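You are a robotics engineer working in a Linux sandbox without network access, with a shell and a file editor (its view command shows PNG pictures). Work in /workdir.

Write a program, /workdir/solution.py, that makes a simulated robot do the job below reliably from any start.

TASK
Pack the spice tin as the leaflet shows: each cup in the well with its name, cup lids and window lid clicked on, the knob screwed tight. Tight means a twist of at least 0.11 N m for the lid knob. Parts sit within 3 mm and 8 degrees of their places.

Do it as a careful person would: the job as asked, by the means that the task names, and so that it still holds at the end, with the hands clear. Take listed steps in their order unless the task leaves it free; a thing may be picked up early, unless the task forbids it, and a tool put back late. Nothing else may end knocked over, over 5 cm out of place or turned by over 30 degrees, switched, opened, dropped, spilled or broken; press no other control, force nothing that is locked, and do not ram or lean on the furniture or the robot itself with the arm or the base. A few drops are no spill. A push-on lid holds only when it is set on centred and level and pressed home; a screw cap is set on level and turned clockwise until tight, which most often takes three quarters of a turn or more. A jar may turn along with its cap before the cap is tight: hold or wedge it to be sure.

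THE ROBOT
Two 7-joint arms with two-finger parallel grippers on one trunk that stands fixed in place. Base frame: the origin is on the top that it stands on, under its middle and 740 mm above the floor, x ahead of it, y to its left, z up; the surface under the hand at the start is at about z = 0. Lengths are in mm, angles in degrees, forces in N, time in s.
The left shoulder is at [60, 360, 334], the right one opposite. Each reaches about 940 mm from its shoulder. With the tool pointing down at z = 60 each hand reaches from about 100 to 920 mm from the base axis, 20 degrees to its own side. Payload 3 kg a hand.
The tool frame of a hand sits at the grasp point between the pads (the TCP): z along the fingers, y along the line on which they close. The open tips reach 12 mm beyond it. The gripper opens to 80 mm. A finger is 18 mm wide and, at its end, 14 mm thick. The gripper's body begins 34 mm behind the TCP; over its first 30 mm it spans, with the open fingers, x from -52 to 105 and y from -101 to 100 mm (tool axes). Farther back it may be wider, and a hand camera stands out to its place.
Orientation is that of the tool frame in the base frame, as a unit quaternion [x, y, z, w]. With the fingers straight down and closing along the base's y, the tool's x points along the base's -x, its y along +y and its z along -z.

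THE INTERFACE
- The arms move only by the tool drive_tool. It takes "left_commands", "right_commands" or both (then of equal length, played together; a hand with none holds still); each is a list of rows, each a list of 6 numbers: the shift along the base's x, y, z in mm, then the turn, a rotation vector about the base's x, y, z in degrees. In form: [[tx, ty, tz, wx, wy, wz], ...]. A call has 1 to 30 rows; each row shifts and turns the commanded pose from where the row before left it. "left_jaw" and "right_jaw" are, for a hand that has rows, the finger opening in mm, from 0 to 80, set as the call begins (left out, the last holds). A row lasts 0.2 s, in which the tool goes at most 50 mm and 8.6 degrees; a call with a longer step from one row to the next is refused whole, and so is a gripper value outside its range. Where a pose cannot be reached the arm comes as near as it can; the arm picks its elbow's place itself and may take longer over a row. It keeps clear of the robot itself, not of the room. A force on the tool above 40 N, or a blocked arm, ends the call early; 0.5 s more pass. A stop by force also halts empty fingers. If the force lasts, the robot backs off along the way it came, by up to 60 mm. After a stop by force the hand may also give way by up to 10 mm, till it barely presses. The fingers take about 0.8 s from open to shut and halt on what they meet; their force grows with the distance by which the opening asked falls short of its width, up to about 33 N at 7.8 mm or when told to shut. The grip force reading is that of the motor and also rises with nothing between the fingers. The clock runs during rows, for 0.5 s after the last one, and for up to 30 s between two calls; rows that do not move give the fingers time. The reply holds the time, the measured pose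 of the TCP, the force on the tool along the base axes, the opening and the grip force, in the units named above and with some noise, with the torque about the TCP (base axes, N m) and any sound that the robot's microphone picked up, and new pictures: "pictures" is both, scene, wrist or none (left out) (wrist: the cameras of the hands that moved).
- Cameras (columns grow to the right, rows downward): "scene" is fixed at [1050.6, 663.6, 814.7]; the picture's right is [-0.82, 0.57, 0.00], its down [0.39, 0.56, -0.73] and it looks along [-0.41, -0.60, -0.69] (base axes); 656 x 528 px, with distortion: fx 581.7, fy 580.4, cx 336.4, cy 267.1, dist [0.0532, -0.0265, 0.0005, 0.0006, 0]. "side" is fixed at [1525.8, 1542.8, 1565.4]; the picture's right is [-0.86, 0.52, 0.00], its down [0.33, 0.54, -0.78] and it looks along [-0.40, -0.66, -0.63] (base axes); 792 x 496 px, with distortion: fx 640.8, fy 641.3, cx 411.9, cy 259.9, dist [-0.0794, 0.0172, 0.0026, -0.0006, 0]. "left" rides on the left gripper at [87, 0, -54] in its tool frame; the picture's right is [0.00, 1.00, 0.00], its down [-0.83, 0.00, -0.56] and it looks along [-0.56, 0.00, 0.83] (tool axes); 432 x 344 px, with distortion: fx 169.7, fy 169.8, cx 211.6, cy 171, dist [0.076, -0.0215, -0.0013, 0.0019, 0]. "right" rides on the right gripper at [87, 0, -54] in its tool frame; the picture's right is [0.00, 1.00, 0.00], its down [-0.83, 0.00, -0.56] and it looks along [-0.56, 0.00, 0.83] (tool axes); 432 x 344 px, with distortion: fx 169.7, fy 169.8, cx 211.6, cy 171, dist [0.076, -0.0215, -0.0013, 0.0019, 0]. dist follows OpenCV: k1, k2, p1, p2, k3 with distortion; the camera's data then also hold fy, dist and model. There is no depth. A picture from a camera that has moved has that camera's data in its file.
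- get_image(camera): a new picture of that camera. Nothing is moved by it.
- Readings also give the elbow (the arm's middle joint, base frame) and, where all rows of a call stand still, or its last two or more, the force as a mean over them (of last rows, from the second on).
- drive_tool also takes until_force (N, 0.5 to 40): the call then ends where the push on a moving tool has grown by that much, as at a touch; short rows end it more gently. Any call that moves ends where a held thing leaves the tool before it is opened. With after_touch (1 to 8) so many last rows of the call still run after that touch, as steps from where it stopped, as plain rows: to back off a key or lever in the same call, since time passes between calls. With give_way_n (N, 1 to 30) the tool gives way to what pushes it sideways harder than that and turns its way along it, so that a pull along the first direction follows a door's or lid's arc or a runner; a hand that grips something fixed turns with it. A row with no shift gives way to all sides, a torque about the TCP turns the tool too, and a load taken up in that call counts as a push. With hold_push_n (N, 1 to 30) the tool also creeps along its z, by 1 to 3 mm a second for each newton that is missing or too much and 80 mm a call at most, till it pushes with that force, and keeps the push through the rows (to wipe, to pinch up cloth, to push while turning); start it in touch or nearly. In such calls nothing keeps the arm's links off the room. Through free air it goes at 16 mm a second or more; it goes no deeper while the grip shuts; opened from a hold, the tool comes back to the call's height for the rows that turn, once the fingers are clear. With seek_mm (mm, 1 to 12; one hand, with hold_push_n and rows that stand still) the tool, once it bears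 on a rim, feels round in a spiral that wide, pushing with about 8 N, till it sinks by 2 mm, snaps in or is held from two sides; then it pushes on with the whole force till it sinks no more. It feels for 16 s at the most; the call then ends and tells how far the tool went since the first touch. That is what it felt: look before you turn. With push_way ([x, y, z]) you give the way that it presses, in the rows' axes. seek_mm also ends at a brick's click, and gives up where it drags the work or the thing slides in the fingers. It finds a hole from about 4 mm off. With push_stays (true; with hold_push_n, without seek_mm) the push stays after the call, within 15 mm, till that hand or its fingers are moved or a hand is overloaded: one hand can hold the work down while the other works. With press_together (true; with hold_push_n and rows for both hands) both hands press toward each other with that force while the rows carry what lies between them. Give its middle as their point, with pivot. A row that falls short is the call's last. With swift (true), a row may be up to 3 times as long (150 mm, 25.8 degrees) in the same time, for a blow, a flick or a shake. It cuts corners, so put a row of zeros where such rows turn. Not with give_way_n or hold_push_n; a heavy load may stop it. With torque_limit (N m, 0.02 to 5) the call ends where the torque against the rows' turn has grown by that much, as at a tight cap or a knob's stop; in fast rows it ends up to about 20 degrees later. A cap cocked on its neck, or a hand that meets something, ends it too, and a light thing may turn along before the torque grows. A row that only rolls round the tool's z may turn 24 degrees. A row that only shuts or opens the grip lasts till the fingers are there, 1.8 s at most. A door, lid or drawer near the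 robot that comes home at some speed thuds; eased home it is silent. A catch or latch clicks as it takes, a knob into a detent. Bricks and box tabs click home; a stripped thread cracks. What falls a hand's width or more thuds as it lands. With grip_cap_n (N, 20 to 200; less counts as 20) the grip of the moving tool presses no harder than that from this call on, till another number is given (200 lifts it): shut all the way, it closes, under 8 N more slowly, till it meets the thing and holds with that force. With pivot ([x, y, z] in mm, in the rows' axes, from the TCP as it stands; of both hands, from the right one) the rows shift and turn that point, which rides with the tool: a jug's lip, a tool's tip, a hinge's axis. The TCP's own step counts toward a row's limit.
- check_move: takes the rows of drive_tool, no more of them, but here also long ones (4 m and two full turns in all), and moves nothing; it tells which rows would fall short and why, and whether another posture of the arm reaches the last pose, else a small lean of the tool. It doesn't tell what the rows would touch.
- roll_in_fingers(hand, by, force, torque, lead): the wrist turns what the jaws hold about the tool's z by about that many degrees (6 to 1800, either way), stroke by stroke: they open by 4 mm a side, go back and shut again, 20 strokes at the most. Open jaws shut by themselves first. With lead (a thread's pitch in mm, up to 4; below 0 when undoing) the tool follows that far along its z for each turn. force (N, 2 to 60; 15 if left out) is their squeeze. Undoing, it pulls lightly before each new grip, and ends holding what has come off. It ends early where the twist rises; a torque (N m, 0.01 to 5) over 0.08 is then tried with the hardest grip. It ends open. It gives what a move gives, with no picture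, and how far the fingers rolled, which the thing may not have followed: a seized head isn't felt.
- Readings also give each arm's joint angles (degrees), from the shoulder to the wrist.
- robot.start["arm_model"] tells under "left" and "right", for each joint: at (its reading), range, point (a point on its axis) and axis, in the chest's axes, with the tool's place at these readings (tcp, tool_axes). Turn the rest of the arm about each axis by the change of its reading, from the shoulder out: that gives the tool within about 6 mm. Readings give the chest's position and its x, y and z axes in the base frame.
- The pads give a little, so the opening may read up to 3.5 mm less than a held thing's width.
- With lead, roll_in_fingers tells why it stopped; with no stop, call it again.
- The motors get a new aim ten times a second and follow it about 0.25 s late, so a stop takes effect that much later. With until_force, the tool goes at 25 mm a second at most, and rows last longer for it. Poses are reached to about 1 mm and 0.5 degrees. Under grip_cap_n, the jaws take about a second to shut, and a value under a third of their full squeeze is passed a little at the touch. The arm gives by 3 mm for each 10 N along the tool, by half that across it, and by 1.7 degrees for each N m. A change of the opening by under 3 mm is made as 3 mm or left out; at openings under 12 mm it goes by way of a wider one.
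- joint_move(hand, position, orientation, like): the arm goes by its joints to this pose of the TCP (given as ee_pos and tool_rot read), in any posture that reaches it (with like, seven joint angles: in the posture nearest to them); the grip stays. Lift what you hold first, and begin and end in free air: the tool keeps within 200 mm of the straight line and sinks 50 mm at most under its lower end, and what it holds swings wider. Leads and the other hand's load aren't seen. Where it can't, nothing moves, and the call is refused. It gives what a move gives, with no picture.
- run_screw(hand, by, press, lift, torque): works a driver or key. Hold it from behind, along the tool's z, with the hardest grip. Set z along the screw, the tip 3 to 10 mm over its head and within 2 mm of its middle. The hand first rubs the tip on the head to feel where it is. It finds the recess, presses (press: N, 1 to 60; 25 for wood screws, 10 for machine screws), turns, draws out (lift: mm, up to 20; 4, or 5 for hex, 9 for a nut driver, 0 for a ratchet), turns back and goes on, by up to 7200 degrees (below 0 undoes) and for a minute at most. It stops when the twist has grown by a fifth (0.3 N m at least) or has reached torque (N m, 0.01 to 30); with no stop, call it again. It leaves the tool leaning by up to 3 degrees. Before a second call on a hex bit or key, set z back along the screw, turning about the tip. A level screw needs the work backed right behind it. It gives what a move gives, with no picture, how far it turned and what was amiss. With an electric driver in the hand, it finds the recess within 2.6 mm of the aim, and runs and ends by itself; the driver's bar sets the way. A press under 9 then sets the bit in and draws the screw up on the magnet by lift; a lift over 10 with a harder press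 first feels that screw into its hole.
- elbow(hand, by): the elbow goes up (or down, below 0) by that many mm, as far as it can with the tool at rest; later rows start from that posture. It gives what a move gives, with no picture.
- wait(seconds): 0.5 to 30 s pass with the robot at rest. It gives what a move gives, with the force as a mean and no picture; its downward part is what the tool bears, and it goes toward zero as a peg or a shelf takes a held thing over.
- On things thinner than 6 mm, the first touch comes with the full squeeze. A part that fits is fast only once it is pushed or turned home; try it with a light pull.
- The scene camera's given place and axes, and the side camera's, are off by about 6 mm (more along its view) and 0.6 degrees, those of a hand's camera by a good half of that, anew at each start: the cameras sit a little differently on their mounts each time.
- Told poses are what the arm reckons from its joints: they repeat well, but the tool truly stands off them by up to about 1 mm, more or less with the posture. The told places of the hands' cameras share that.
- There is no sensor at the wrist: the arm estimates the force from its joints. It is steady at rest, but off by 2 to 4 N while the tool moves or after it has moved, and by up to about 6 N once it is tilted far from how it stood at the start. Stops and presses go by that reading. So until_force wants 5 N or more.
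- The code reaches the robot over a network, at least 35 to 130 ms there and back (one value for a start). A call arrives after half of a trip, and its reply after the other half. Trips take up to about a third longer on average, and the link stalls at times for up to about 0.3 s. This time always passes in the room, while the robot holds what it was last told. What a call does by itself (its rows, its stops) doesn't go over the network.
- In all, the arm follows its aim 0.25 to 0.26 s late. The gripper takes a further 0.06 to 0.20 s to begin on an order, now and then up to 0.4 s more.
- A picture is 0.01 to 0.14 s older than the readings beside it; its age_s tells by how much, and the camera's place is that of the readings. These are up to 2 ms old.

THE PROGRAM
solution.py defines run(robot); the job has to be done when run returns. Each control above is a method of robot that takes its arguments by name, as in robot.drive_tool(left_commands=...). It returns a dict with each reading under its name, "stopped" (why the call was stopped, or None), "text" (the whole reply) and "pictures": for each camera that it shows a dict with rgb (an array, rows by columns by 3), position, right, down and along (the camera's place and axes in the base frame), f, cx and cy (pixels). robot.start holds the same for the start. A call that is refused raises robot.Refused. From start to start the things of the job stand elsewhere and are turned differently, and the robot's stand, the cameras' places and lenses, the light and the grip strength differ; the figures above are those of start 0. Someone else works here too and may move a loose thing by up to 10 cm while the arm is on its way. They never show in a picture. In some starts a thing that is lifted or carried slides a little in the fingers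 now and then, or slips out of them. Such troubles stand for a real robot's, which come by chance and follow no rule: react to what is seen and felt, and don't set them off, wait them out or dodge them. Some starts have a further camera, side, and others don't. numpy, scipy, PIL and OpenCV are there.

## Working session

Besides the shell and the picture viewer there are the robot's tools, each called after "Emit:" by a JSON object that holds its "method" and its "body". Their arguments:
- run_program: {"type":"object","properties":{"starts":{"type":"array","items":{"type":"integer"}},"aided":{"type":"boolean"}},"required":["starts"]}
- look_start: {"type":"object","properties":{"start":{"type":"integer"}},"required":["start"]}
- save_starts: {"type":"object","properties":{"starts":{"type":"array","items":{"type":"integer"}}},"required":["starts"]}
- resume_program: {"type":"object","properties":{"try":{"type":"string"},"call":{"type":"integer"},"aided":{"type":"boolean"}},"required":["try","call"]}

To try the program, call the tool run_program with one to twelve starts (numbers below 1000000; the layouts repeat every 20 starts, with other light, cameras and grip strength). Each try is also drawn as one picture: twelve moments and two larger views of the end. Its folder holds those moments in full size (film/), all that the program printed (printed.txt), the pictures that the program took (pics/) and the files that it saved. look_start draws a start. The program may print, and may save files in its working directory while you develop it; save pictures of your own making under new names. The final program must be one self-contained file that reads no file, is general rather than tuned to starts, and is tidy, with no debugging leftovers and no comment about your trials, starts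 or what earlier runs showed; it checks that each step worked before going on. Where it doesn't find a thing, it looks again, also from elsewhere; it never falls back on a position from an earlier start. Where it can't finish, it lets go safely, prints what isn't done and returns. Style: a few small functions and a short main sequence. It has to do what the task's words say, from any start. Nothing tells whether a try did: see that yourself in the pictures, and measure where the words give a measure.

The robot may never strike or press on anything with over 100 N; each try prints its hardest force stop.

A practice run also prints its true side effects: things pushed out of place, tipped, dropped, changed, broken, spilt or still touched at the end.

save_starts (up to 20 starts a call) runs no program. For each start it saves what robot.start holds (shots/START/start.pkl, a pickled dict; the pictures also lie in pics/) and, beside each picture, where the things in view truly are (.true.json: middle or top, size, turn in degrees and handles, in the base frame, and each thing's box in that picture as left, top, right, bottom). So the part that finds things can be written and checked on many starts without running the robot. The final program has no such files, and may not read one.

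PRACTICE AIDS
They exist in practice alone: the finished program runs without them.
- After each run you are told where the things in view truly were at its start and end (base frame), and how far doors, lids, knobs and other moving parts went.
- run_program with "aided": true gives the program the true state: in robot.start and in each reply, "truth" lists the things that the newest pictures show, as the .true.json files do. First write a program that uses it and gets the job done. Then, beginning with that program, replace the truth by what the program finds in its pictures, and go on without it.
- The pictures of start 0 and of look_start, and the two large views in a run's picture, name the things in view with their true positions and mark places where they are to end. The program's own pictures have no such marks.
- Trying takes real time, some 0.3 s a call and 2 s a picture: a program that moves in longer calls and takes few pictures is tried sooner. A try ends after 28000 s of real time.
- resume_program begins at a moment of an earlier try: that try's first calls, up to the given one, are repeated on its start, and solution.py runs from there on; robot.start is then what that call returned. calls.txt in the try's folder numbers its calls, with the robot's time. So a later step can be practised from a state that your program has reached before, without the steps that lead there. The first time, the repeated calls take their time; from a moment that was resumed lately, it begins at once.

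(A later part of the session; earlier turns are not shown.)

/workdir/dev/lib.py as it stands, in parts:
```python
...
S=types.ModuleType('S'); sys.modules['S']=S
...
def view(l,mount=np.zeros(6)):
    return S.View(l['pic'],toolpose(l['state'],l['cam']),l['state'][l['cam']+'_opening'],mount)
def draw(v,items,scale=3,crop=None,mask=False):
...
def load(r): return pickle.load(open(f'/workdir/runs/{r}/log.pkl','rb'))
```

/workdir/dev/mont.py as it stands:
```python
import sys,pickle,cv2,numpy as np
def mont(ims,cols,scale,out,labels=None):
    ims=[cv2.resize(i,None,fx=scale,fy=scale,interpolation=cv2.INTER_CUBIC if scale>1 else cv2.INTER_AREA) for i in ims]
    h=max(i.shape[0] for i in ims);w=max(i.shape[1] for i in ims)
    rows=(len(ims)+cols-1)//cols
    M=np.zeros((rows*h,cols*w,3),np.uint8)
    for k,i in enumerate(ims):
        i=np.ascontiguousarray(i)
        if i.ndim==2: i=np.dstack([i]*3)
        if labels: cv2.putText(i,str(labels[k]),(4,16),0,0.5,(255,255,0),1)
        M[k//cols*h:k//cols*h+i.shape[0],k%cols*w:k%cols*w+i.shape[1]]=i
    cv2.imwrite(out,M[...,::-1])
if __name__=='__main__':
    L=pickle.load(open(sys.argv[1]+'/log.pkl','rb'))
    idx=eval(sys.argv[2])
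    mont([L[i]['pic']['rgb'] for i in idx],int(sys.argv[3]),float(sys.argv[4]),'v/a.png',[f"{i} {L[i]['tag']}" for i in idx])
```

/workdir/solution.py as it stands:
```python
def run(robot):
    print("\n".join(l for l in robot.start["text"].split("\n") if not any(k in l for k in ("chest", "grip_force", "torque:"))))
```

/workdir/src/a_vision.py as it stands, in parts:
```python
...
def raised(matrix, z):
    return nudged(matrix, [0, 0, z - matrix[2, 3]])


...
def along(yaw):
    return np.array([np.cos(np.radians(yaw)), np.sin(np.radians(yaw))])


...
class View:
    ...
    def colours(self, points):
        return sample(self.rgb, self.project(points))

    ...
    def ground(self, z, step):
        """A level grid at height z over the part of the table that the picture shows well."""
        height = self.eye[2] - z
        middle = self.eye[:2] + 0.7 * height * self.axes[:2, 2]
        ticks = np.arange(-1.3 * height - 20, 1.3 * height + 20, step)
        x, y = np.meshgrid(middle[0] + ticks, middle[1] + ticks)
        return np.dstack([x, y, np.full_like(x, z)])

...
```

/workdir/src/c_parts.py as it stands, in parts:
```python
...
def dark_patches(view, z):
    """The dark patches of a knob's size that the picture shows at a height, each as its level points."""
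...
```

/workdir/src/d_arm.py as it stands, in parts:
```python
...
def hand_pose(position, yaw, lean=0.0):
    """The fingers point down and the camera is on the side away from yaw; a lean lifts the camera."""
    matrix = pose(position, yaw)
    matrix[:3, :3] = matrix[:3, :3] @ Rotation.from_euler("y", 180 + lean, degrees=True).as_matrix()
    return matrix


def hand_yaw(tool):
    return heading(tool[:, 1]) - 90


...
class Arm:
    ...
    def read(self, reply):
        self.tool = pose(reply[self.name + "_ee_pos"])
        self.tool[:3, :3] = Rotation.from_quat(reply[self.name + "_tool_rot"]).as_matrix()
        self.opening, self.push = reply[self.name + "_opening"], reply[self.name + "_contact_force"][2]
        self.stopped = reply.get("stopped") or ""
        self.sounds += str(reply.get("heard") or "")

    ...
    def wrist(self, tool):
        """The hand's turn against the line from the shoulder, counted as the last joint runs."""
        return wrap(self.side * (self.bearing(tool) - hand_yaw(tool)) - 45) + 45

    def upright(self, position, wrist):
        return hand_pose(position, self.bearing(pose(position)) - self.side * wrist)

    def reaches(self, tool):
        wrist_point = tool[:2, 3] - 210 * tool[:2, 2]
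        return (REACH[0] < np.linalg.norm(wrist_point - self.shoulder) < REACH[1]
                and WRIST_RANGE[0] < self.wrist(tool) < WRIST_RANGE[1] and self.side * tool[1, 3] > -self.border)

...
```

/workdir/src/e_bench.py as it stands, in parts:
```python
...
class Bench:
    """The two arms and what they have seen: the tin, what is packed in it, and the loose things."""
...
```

```bash
cd /workdir && tail -25 runs/025_start43/trace.txt | cut -c1-220; echo; tail -30 runs/025_start45/trace.txt | cut -c1-220; cat runs/025_start45/printed.txt | head -40
```

```text
[682 p126 1045s]  fetch window lid left yaw -40 plain True [521.9 216.1] [(array([521.7, 217. ]), 0.76)]
[685 p127 1049s]   second [-0.6 -0.2] 0.0 0.87
[690 p127 1054s]   take window lid [521.1 216.8  29. ] short -0.1 [521.3 217.   28.9]
[691 p127 1056s]   width 19.3
[694 p128 1062s]   hold [-0.2  0.1 -0.1] tilt 0.3 0.89
[694 p128 1062s]   track [491.3 -39.8] -1.0 0.62 first 0.62 0.0
[697 p128 1066s]   entry [-0.2  0.1 13.8]
[698 p128 1069s]   set [491.6 -39.9 101. ] gap 0.9 [491.3 -40.  101.9] -1.5 
[699 p128 1070s]    press [491.5 -40.  101.8] 1.8 
[700 p128 1071s]    press [491.5 -40.3 101.7] 4.1 
[701 p128 1072s]    press [491.7 -40.4 101.7] 8.3 
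[702 p128 1072s]    press [491.7 -40.4 101.6] 9.9 
[703 p128 1073s]    press [491.2 -40.2 100.5] 13.6 snap
[709 p129 1085s]  fetch knob right yaw -70 plain False [ 297.6 -404.5] [(array([ 296.4, -403.6]), 0.93)]
[712 p130 1090s]   second [-0.3 -0.4] 0.0 1.0
[717 p130 1095s]   take knob [ 296.2 -404.    24.5] short 0.0 [ 296.8 -403.8   24.5]
[718 p130 1096s]   width 28.3
[718 p130 1096s]   aside [ 440.  -284.    24.5]
[725 p131 1113s]  fetch knob right yaw 30 plain True [ 440.  -283.9] [(array([ 439.7, -284.2]), 0.85)]
[728 p132 1117s]   second [-0.1 -0.3] 0.0 0.95
[733 p132 1122s]   take knob [ 439.6 -284.5   22. ] short 0.0 [ 439.7 -284.4   22. ]
[734 p132 1124s]   width 28.4
[736 p132 1128s] STOP stopped in row 8 (right hand): the force on the tool passed its limit at 40 N (the readings are from after the stop); the commanded pose is now the me 1, the hardest at 40 N
[736 p132 1128s]   aside [ 480.1 -284.    22. ]
[741 p132 1139s] END 18 1, the hardest at 40 N

[312 p64 480s]    press [517.3  31.2  55.8] 15.2 
[313 p64 481s]    press [517.6  31.   55.7] 17.9 
[314 p64 481s]    press [517.4  31.1  54.6] 22.3 snap
[320 p65 496s]  fetch mint lid left yaw -180 plain True [323.5 266.8] [(array([323.2, 266.7]), 0.8)]
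[328 p66 507s]  fetch mint lid left yaw -40 plain True [688.5 174.6] [(array([688.9, 174.6]), 0.93)]
[331 p67 511s]   second [ 0.1 -0.6] 0.0 0.83
[333 p67 514s]   take cup lid [689. 174.  23.] short 0.3 [689.1 173.8  23.3]
[334 p67 515s]   width 12.5
[339 p68 527s]   hold [ 0.1 -0.1  0.7] tilt 0.5 0.69
[339 p68 527s]   track [509.1 -32.9] 83.5 0.69 first 0.69 0.0
[339 p68 527s]   base [0.7 0.7] 0.91
[342 p68 532s]   entry [ 0.3 -0.2  8.9]
[343 p68 534s]   set [455.1   7.5  56.9] gap 1.6 [455.6   7.3  58.5] 0.7 
[344 p68 535s]    press [455.6   7.3  58.4] 2.6 
[345 p68 536s]    press [455.8   7.   58.2] 7.8 
[346 p68 537s]    press [455.7   7.1  58.2] 9.5 
[347 p68 537s]    press [455.8   6.7  57. ] 10.4 snap
[352 p69 545s]  fetch cumin lid left yaw -180 plain True [323.2 266.7] [(array([323.1, 266.6]), 0.79)]
[360 p70 552s]  fetch cumin lid left yaw -180 plain True [323.1 266.6] [(array([323.3, 266.3]), 0.77)]
[368 p71 559s]  fetch cumin lid left yaw -180 plain True [323.3 266.3] [(array([323. , 266.6]), 0.78)]
[376 p72 566s]  fetch cumin lid left yaw -180 plain True [323.  266.6] [(array([323.3, 266.6]), 0.8)]
[384 p73 575s]  fetch cumin lid left yaw -180 plain True [323.3 266.6] [(array([323.2, 266.6]), 0.78)]
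[392 p74 582s]  fetch cumin lid left yaw -180 plain True [323.2 266.6] [(array([323.3, 266.7]), 0.79)]
[400 p75 590s]  fetch cumin lid left yaw -180 plain True [323.3 266.7] [(array([323.1, 266.9]), 0.8)]
[408 p76 597s]  fetch cumin lid left yaw -180 plain True [323.1 266.9] [(array([323.2, 266.7]), 0.79)]
[416 p77 604s]  fetch cumin lid left yaw -180 plain True [323.2 266.7] [(array([323.1, 266.8]), 0.8)]
[424 p78 611s]  fetch cumin lid left yaw -180 plain True [323.1 266.8] [(array([323.1, 266.4]), 0.79)]
[432 p79 618s]  fetch cumin lid left yaw -180 plain True [323.1 266.4] [(array([323.1, 266.4]), 0.78)]
[440 p80 626s]  fetch cumin lid left yaw -180 plain True [323.1 266.4] [(array([323.1, 266.7]), 0.8)]
[447 p80 638s] END 10 
[229 p52 362s] SLIP rock salt [ 699.6 -376.2   85.3] 
[232 p53 364s] FELL [('rock salt cup', [681.0, -379.0, 18.0], 0, [0.0, 36.0])] tin [507.7 -32.9]
Trying again, as the left arm does not get to its place.
Trying again, as the left arm does not get to its place.
Trying again, as the left arm does not get to its place.
Trying again, as the left arm does not get to its place.
Trying again, as the left arm does not get to its place.
Trying again, as the left arm does not get to its place.
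Trying again, as the left arm does not get to its place.
Trying again, as the left arm does not get to its place.
Trying again, as the left arm does not get to its place.
Trying again, as the left arm does not get to its place.
Trying again, as the left arm does not get to its place.
Trying again, as the left arm does not get to its place.
Trying again, as the left arm does not get to its place.
Stopped: the cup lid does not go into its place.
Not done: cumin lid, salt lid, mustard lid, rock salt lid, inner lid, first scoop, second scoop, window lid, knob
[447 p80 638s] END 10 
```

```bash
cd /workdir && cat > dev/t.py <<'EOF'
from lib import *
L=load('025_start40')
ims=[]
for i in (105,106,107,108,109,110,111,114,116):
    v=view(L[i],L[i]['mount'])
    grid=v.ground(12,1.0); grey=v.colours(grid).mean(-1)
    print(i,grid.shape,[(p.mean(0).round(),len(p)) for p in S.dark_patches(v,12)])
    ims.append(draw(v,[],scale=1,mask=True))
cv2.imwrite('/workdir/dev/m1.png',cv2.cvtColor(np.vstack([np.hstack(ims[i:i+3]) for i in (0,3,6)]),cv2.COLOR_RGB2BGR))
EOF
python3 dev/t.py
```

```text
105 (555, 555, 3) [(array([ 665., -617.]), 841)]
106 (271, 271, 3) []
107 (696, 696, 3) [(array([ 577., -486.]), 692)]
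108 (554, 554, 3) [(array([ 574., -488.]), 789)]
109 (272, 272, 3) []
110 (554, 554, 3) [(array([ 571., -492.]), 592)]
111 (271, 271, 3) [(array([ 574., -491.]), 922)]
114 (553, 553, 3) [(array([ 577., -492.]), 775), (array([ 316., -352.]), 923)]
116 (555, 555, 3) [(array([ 579., -492.]), 729)]
```

View /workdir/dev/m1.png

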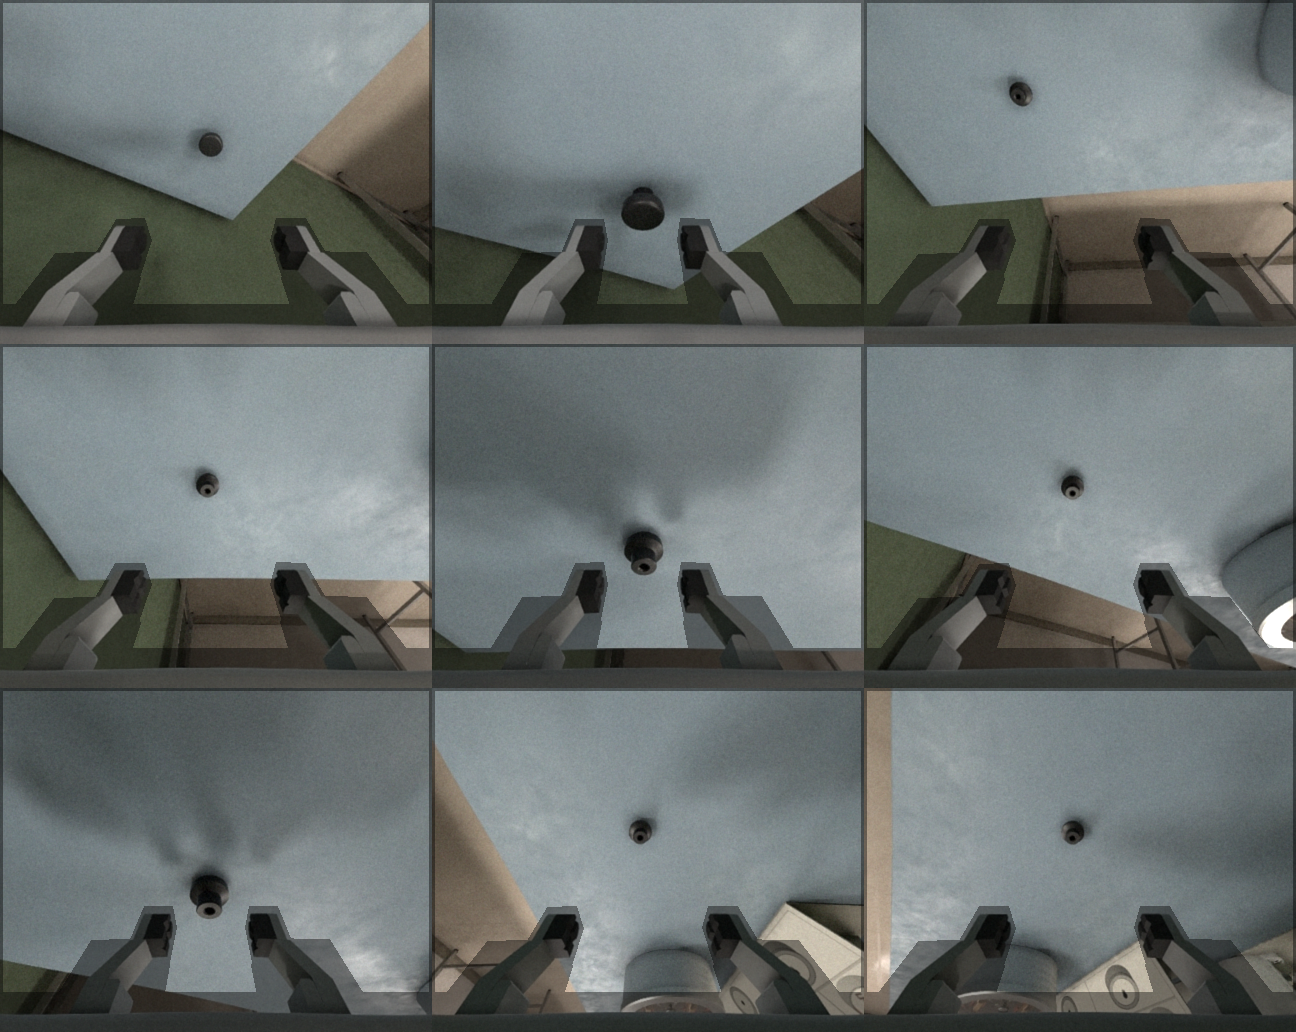

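```bash
cd /workdir && grep -h -A1 "SLIP" runs/0{1[5-9],2}*/trace.txt | grep -v "^--" | cut -c1-170; cat runs/026_start45/printed.txt | cut -c1-200 | head -30
```

```text
[177 p46 262s]   SLIP the cup slipped out of the fingers [ 616.2 -332.7  134.6]
[187 p51 275s] survey [('cup lid', array([720.,  79.]), 0.9), ('cup lid', array([673., 363.]), 0.89), ('cup lid', array([427., 436.]), 0.89), ('cup lid', array([695., 252
[625 p123 937s]   SLIP the scoop slipped out of the fingers [ 676.4 -254.9   90.4]
[629 p124 944s]  fetch first scoop left yaw -35 plain True [697.6  36.7] [(array([694.9,  39.9]), 0.8)]
[465 p73 676s] SLIP inner lid [ 519.2 -335.   102.9] 
[468 p74 678s] FELL [('inner lid', [519.0, -335.0, 10.0], 0, [0.0, 19.0])] tin [501.5 -96.2]
[107 p30 184s] SLIP mint [ 640.5 -328.8   85.4] 
[110 p31 190s] FELL [('mint cup', [636.0, -316.0, 18.0], 0, [0.0, 36.0])] tin [499.2 -88.2]
[252 p53 404s] SLIP cup lid [639.9  -8.3  68.2] 
[255 p54 407s] FELL [('cup lid', [656.0, -3.0, 10.0], 0, [0.0, 20.0])] tin [499.1 -88.1]
[160 p42 263s] SLIP salt [702.5 -77.8  80.6] 
[163 p43 266s] FELL [('salt cup', [701.0, -80.0, 18.0], 0, [0.0, 36.0])] tin [491.6   2.5]
[175 p45 281s] SLIP salt [700.7 -79.5  85.1] 
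[178 p46 284s] FELL [('salt cup', [706.0, -83.0, 18.0], 0, [0.0, 36.0])] tin [491.6   2.5]
[425 p84 661s] SLIP cup lid [477.9 306.6  68. ] snap
[428 p85 666s] FELL [('cup lid', [647.0, 456.0, 10.0], 0, [0.0, 20.0])] tin [503.7 -99.7]
[64 p23 115s] SLIP turmeric [513.7 -96.3  96.6] 
[72 p26 126s] FELL [('turmeric cup', [514.0, -96.0, 22.0], 0, [4.0, 40.0])] tin [512.9 -96.5]
[136 p38 239s] SLIP cumin [672.9 -98.7  85.1] 
[139 p39 241s] FELL [('cumin cup', [698.0, -126.0, 18.0], 0, [0.0, 36.0])] tin [513.2 -96.9]
[264 p61 426s] SLIP cup lid [646.8   2.2  67.9] 
[267 p62 429s] FELL [('cup lid', [684.0, 6.0, 10.0], 0, [0.0, 20.0])] tin [512.9 -96.8]
[130 p37 208s] SLIP mint [ 722.3 -272.2   84.9] 
[133 p38 211s] FELL [('mint cup', [704.0, -289.0, 18.0], 0, [0.0, 36.0])] tin [520.6 -90.6]
[616 p106 920s] SLIP knob [ 627.9 -415.9   66.4] 
[619 p107 924s] FELL [] tin [521.  -89.3]
[189 p47 302s] SLIP mustard [ 504.9 -539.8   85.2] 
[192 p48 304s] FELL [('mustard cup', [506.0, -541.0, 18.0], 0, [0.0, 36.0])] tin [460.8 -77.9]
[544 p100 829s] SLIP scoop [ 663.5 -127.    60.4] 
[547 p101 832s] FELL [('spice scoop', [681.0, -117.0, 7.0], 0, [0.0, 13.0])] tin [490.9 -40.1]
[651 p119 997s] SLIP scoop [699.   98.9  60.4] snap
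[654 p120 1003s] FELL [('spice scoop', [718.0, 91.0, 7.0], 0, [0.0, 13.0])] tin [490.9 -40.3]
[61 p22 112s] SLIP turmeric [487.2 -84.1 136. ] 
[68 p25 122s] FELL [('turmeric cup', [493.0, -113.0, 30.0], 0, [12.0, 48.0])] tin [487.1 -84.3]
[222 p53 382s] SLIP mustard [ 716.  -190.3   85. ] 
[225 p54 386s] FELL [('mustard cup', [713.0, -227.0, 18.0], 0, [0.0, 36.0])] tin [488.3 -84.3]
[504 p87 786s] SLIP inner lid [ 519.4 -334.3  107.3] 
[507 p88 789s] FELL [('inner lid', [520.0, -335.0, 10.0], 0, [0.0, 19.0])] tin [487.8 -83.9]
[229 p52 362s] SLIP rock salt [ 699.6 -376.2   85.3] 
[232 p53 364s] FELL [('rock salt cup', [681.0, -379.0, 18.0], 0, [0.0, 36.0])] tin [507.7 -32.9]
time: 549.2
left_ee_pos: [322.7, 266.3, 126.4]
left_tool_rot: [1.0, 0.0, -0.001, -0.001]
left_contact_force: [1.0, -0.1, -0.7]
left_opening: 29.6
left_joint angles: [65.9, -31.8, -64.2, 173.6, -55.8, 35.1, -124.2]
left_elbow: [72.0, 514.8, 620.9]
left hand out of reach, approached as far as the arm can: row 1 (row 1: the arm would meet the robot's body; short by 12.0 mm and 0.0 degrees)
right_ee_pos: [469.6, -415.4, 329.7]
right_tool_rot: [0.001, 1.0, 0.001, 0.002]
right_contact_force: [0.0, -0.3, 0.9]
right_opening: 57.3
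right_joint angles: [-37.4, -26.4, 27.6, 143.0, 13.8, 61.3, -18.8]
right_elbow: [24.0, -284.0, 649.9]
left joints allow a turn about the tool's z of: [0.0, -240.0]
```

```bash
cd /workdir && cat > dev/probe.py <<'EOF'

def run(robot):
    np.set_printoptions(suppress=True, linewidth=200, precision=1)
    bench = Bench(robot)
    arm = bench.left
    bench.right.go(hand_pose([470, -400, 330], 0))
    def can(tool, show=False):
        mid = hand_pose([500, 250, 200], 0)
        mid = arm.upright([500, 250, 200], arm.wrist(tool))
        path = [arm.tool, mid, raised(tool, 140), tool]
        rows = sum((np.array(arm.rows(a, b, 1e9)).reshape(-1, 6).tolist() for a, b in zip(path, path[1:])), [])
        rows = np.array(rows); 
        out = []
        for a, b in zip(path, path[1:]):
            r = np.array(arm.rows(a, b, 1e9))
            for part in np.array_split(r, min(len(r), 4)):
                R = Rotation.identity()
                for row in part: R = Rotation.from_rotvec(row[3:], degrees=True) * R
                out.append([*part[:, :3].sum(0), *R.as_rotvec(degrees=True)])
        rep = robot.check_move(left_commands=[[float(v) for v in r] for r in out])
        if show: print({k: v for k, v in rep.items() if k != 'pictures'})
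        return rep['text']
    can(arm.upright([500, 200, 23], 20), True)
    can(arm.upright([323, 267, 23], 160), True)
    can(arm.upright([323, 267, 23], 20), True)
EOF
cat src/*.py dev/probe.py | grep -v '#DBG' > solution.py
```

```text
(no output)
```

Emit:
{"method": "run_program", "body": {"starts": [45]}}

```text
start 45: the program ran to its end; ended at 2 s after 4 calls; force stops 0; side effects: none; picture: runs/028_start45/film.png
truly, at the start (base frame, mm): spice tin middle [508.0, -34.0, 41.0], turned 83.0 degrees; turmeric cup middle [703.0, -418.0, 18.0], turned -137.0 degrees; chilli cup middle [578.0, -597.0, 18.0], turned -128.0 degrees; mint cup middle [680.0, -282.0, 18.0], turned 77.0 degrees; cumin cup middle [707.0, -55.0, 18.0], turned 96.0 degrees; salt cup middle [716.0, -141.0, 18.0], turned 101.0 degrees; mustard cup middle [541.0, -442.0, 18.0], turned -169.0 degrees; rock salt cup middle [365.0, -453.0, 18.0], turned 70.0 degrees; inner lid middle [520.0, -285.0, 10.0], turned 90.0 degrees; spice scoop middle [657.0, -194.0, 7.0], turned 90.0 degrees; spice scoop middle [652.0, 62.0, 7.0], turned 99.0 degrees; cup lid middle [728.0, 35.0, 10.0], turned 36.0 degrees; cup lid middle [688.0, 173.0, 10.0], turned 97.0 degrees; cup lid middle [688.0, 261.0, 10.0], turned -125.0 degrees; cup lid middle [692.0, 498.0, 10.0], turned 104.0 degrees; cup lid middle [658.0, 399.0, 10.0], turned -40.0 degrees
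truly, at the end (base frame, mm): spice tin middle [508.0, -34.0, 41.0], turned 83.0 degrees; turmeric cup middle [703.0, -418.0, 18.0], turned -137.0 degrees; chilli cup middle [578.0, -597.0, 18.0], turned -128.0 degrees; mint cup middle [680.0, -282.0, 18.0], turned 77.0 degrees; cumin cup middle [707.0, -55.0, 18.0], turned 96.0 degrees; salt cup middle [716.0, -141.0, 18.0], turned 101.0 degrees; mustard cup middle [541.0, -442.0, 18.0], turned -169.0 degrees; rock salt cup middle [365.0, -453.0, 18.0], turned 70.0 degrees; inner lid middle [520.0, -285.0, 10.0], turned 90.0 degrees; spice scoop middle [657.0, -194.0, 7.0], turned 90.0 degrees; spice scoop middle [652.0, 62.0, 7.0], turned 99.0 degrees; cup lid middle [728.0, 35.0, 10.0], turned 36.0 degrees; cup lid middle [688.0, 173.0, 10.0], turned 97.0 degrees; cup lid middle [688.0, 261.0, 10.0], turned -125.0 degrees; cup lid middle [692.0, 498.0, 10.0], turned 104.0 degrees; cup lid middle [658.0, 399.0, 10.0], turned -40.0 degrees
{'stopped': None, 'text': 'every row is in reach', 'every row is in reach': ''}
{'stopped': None, 'text': 'left hand would fall short: row 6 (row 6: joint 3, 7 at its end (1 is at the shoulder); short by 16.0 mm and 0.0 degrees; another posture of the arm reaches the last pose)', 'left hand would fall short': 'row 6 (row 6: joint 3, 7 at its end (1 is at the shoulder); short by 16.0 mm and 0.0 degrees; another posture of the arm reaches the last pose)'}
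{'stopped': None, 'text': 'every row is in reach', 'every row is in reach': ''}
```

```bash
cd /workdir && python3 - <<'EOF'
s=open('dev/probe.py').read()
a=s.index("    can(arm.upright([500, 200, 23], 20), True)")
s=s[:a]+'''    def ok(tool):
        t = can(tool)
        return '#' if 'every row' in t else 'b' if 'body' in t else 'j' if 'joint' in t else '.'
    wr = (-100, -60, -20, 20, 60, 100, 130, 160, 190)
    print('wrists', wr)
    for bearing in (-35, -15, 5, 25):
        for d in (275, 295, 320, 350):
            p = arm.shoulder + d * along(bearing)
            print('near', bearing, d, p, ''.join(ok(arm.upright([*p, 22], w)) for w in wr))
    for lean in (-30, 50):
        for x, y in ((450, 150), (600, 0), (700, 100), (560, 200), (680, 300), (450, 400), (600, 480)):
            tools = [hand_pose([x, y, 17], hand_yaw(arm.upright([x, y, 0], w)), lean) for w in wr]
            print('lean', lean, x, y, ''.join(ok(t) for t in tools), ''.join('#' if arm.reaches(t) else '.' for t in tools))
'''
open('dev/probe.py','w').write(s)
EOF
cat src/*.py dev/probe.py | grep -v '#DBG' > solution.py
```

```text
(no output)
```

Emit:
{"method": "run_program", "body": {"starts": [45]}}

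```text
start 45: the program ran to its end; ended at 26 s after 271 calls; force stops 0; side effects: none; picture: runs/029_start45/film.png
truly, at the start (base frame, mm): spice tin middle [508.0, -34.0, 41.0], turned 83.0 degrees; turmeric cup middle [703.0, -418.0, 18.0], turned -137.0 degrees; chilli cup middle [578.0, -597.0, 18.0], turned -128.0 degrees; mint cup middle [680.0, -282.0, 18.0], turned 77.0 degrees; cumin cup middle [707.0, -55.0, 18.0], turned 96.0 degrees; salt cup middle [716.0, -141.0, 18.0], turned 101.0 degrees; mustard cup middle [541.0, -442.0, 18.0], turned -169.0 degrees; rock salt cup middle [365.0, -453.0, 18.0], turned 70.0 degrees; inner lid middle [520.0, -285.0, 10.0], turned 90.0 degrees; spice scoop middle [657.0, -194.0, 7.0], turned 90.0 degrees; spice scoop middle [652.0, 62.0, 7.0], turned 99.0 degrees; cup lid middle [728.0, 35.0, 10.0], turned 36.0 degrees; cup lid middle [688.0, 173.0, 10.0], turned 97.0 degrees; cup lid middle [688.0, 261.0, 10.0], turned -125.0 degrees; cup lid middle [692.0, 498.0, 10.0], turned 104.0 degrees; cup lid middle [658.0, 399.0, 10.0], turned -40.0 degrees
truly, at the end (base frame, mm): spice tin middle [508.0, -34.0, 41.0], turned 83.0 degrees; turmeric cup middle [703.0, -418.0, 18.0], turned -137.0 degrees; chilli cup middle [578.0, -597.0, 18.0], turned -128.0 degrees; mint cup middle [680.0, -282.0, 18.0], turned 77.0 degrees; cumin cup middle [707.0, -55.0, 18.0], turned 96.0 degrees; salt cup middle [716.0, -141.0, 18.0], turned 101.0 degrees; mustard cup middle [541.0, -442.0, 18.0], turned -169.0 degrees; rock salt cup middle [365.0, -453.0, 18.0], turned 70.0 degrees; inner lid middle [520.0, -285.0, 10.0], turned 90.0 degrees; spice scoop middle [657.0, -194.0, 7.0], turned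 90.0 degrees; spice scoop middle [652.0, 62.0, 7.0], turned 99.0 degrees; cup lid middle [728.0, 35.0, 10.0], turned 36.0 degrees; cup lid middle [688.0, 173.0, 10.0], turned 97.0 degrees; cup lid middle [688.0, 261.0, 10.0], turned -125.0 degrees; cup lid middle [692.0, 498.0, 10.0], turned 104.0 degrees; cup lid middle [658.0, 399.0, 10.0], turned -40.0 degrees
wrists (-100, -60, -20, 20, 60, 100, 130, 160, 190)
near -35 275 [285.3 202.3] #######jb
near -35 295 [301.6 190.8] #########
near -35 320 [322.1 176.5] #########
near -35 350 [346.7 159.2] #########
near -15 275 [325.6 288.8] #######jb
near -15 295 [344.9 283.6] #########
near -15 320 [369.1 277.2] #########
near -15 350 [398.1 269.4] #########
near 5 275 [334. 384.] #######jb
near 5 295 [353.9 385.7] #########
near 5 320 [378.8 387.9] #########
near 5 350 [408.7 390.5] #########
near 25 275 [309.2 476.2] #######jb
near 25 295 [327.4 484.7] #########
near 25 320 [350.  495.2] #########
near 25 350 [377.2 507.9] #########
lean -30 450 150 ######### #########
lean -30 600 0 ######### #########
lean -30 700 100 ######### #######..
lean -30 560 200 ######### #########
lean -30 680 300 ######### #########
lean -30 450 400 ######### #########
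lean -30 600 480 ######### #########
lean 50 450 150 ########j #########
lean 50 600 0 ##..##### ##..#####
lean 50 700 100 ##..##### ##..#####
lean 50 560 200 ######### #########
lean 50 680 300 ##..##### #########
lean 50 450 400 ########j #######..
lean 50 600 480 ######### #########
```

```bash
cd /workdir && cat > dev/t.py <<'EOF'
from lib import *
L=load('025_start40')
ims=[]
for i in (104,118,120,122,124,125):
    v=view(L[i],L[i]['mount'])
    ims.append(cv2.resize(v.rgb.astype(np.uint8),None,fx=1.4,fy=1.4,interpolation=cv2.INTER_CUBIC))
cv2.imwrite('/workdir/dev/m1.png',cv2.cvtColor(np.vstack([np.hstack(ims[i:i+3]) for i in (0,3)]),cv2.COLOR_RGB2BGR))
EOF
python3 dev/t.py; grep -n "knob" runs/025_start44/trace.txt | cut -c1-150 | tail; grep -n "knob" runs/025_start42/trace.txt | cut -c1-150| tail -5
```

```text
4:[47 p20 88s] survey [('cup lid', array([343., 248.]), 0.95), ('cup lid', array([627., 327.]), 0.94), ('cup lid', array([589., 413.]), 0.92), ('inner
249:[636 p109 976s]  fetch knob right yaw -10 plain True [ 370.6 -400.4] [(array([ 369.8, -401.2]), 0.86)]
251:[644 p110 986s]   take knob [ 369.8 -401.3   22. ] short -0.3 [ 370.2 -400.8   21.7]
4:[47 p20 89s] survey [('cup lid', array([399., 355.]), 0.92), ('cup lid', array([726., 419.]), 0.92), ('cup lid', array([622., 409.]), 0.91), ('cumin
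240:[596 p100 891s]  fetch knob right yaw 0 plain True [ 605.9 -562.7] [(array([ 605.8, -562.4]), 0.86)]
242:[604 p101 901s]   take knob [ 605.8 -562.5   22. ] short 0.8 [ 605.3 -562.    22.8]
```

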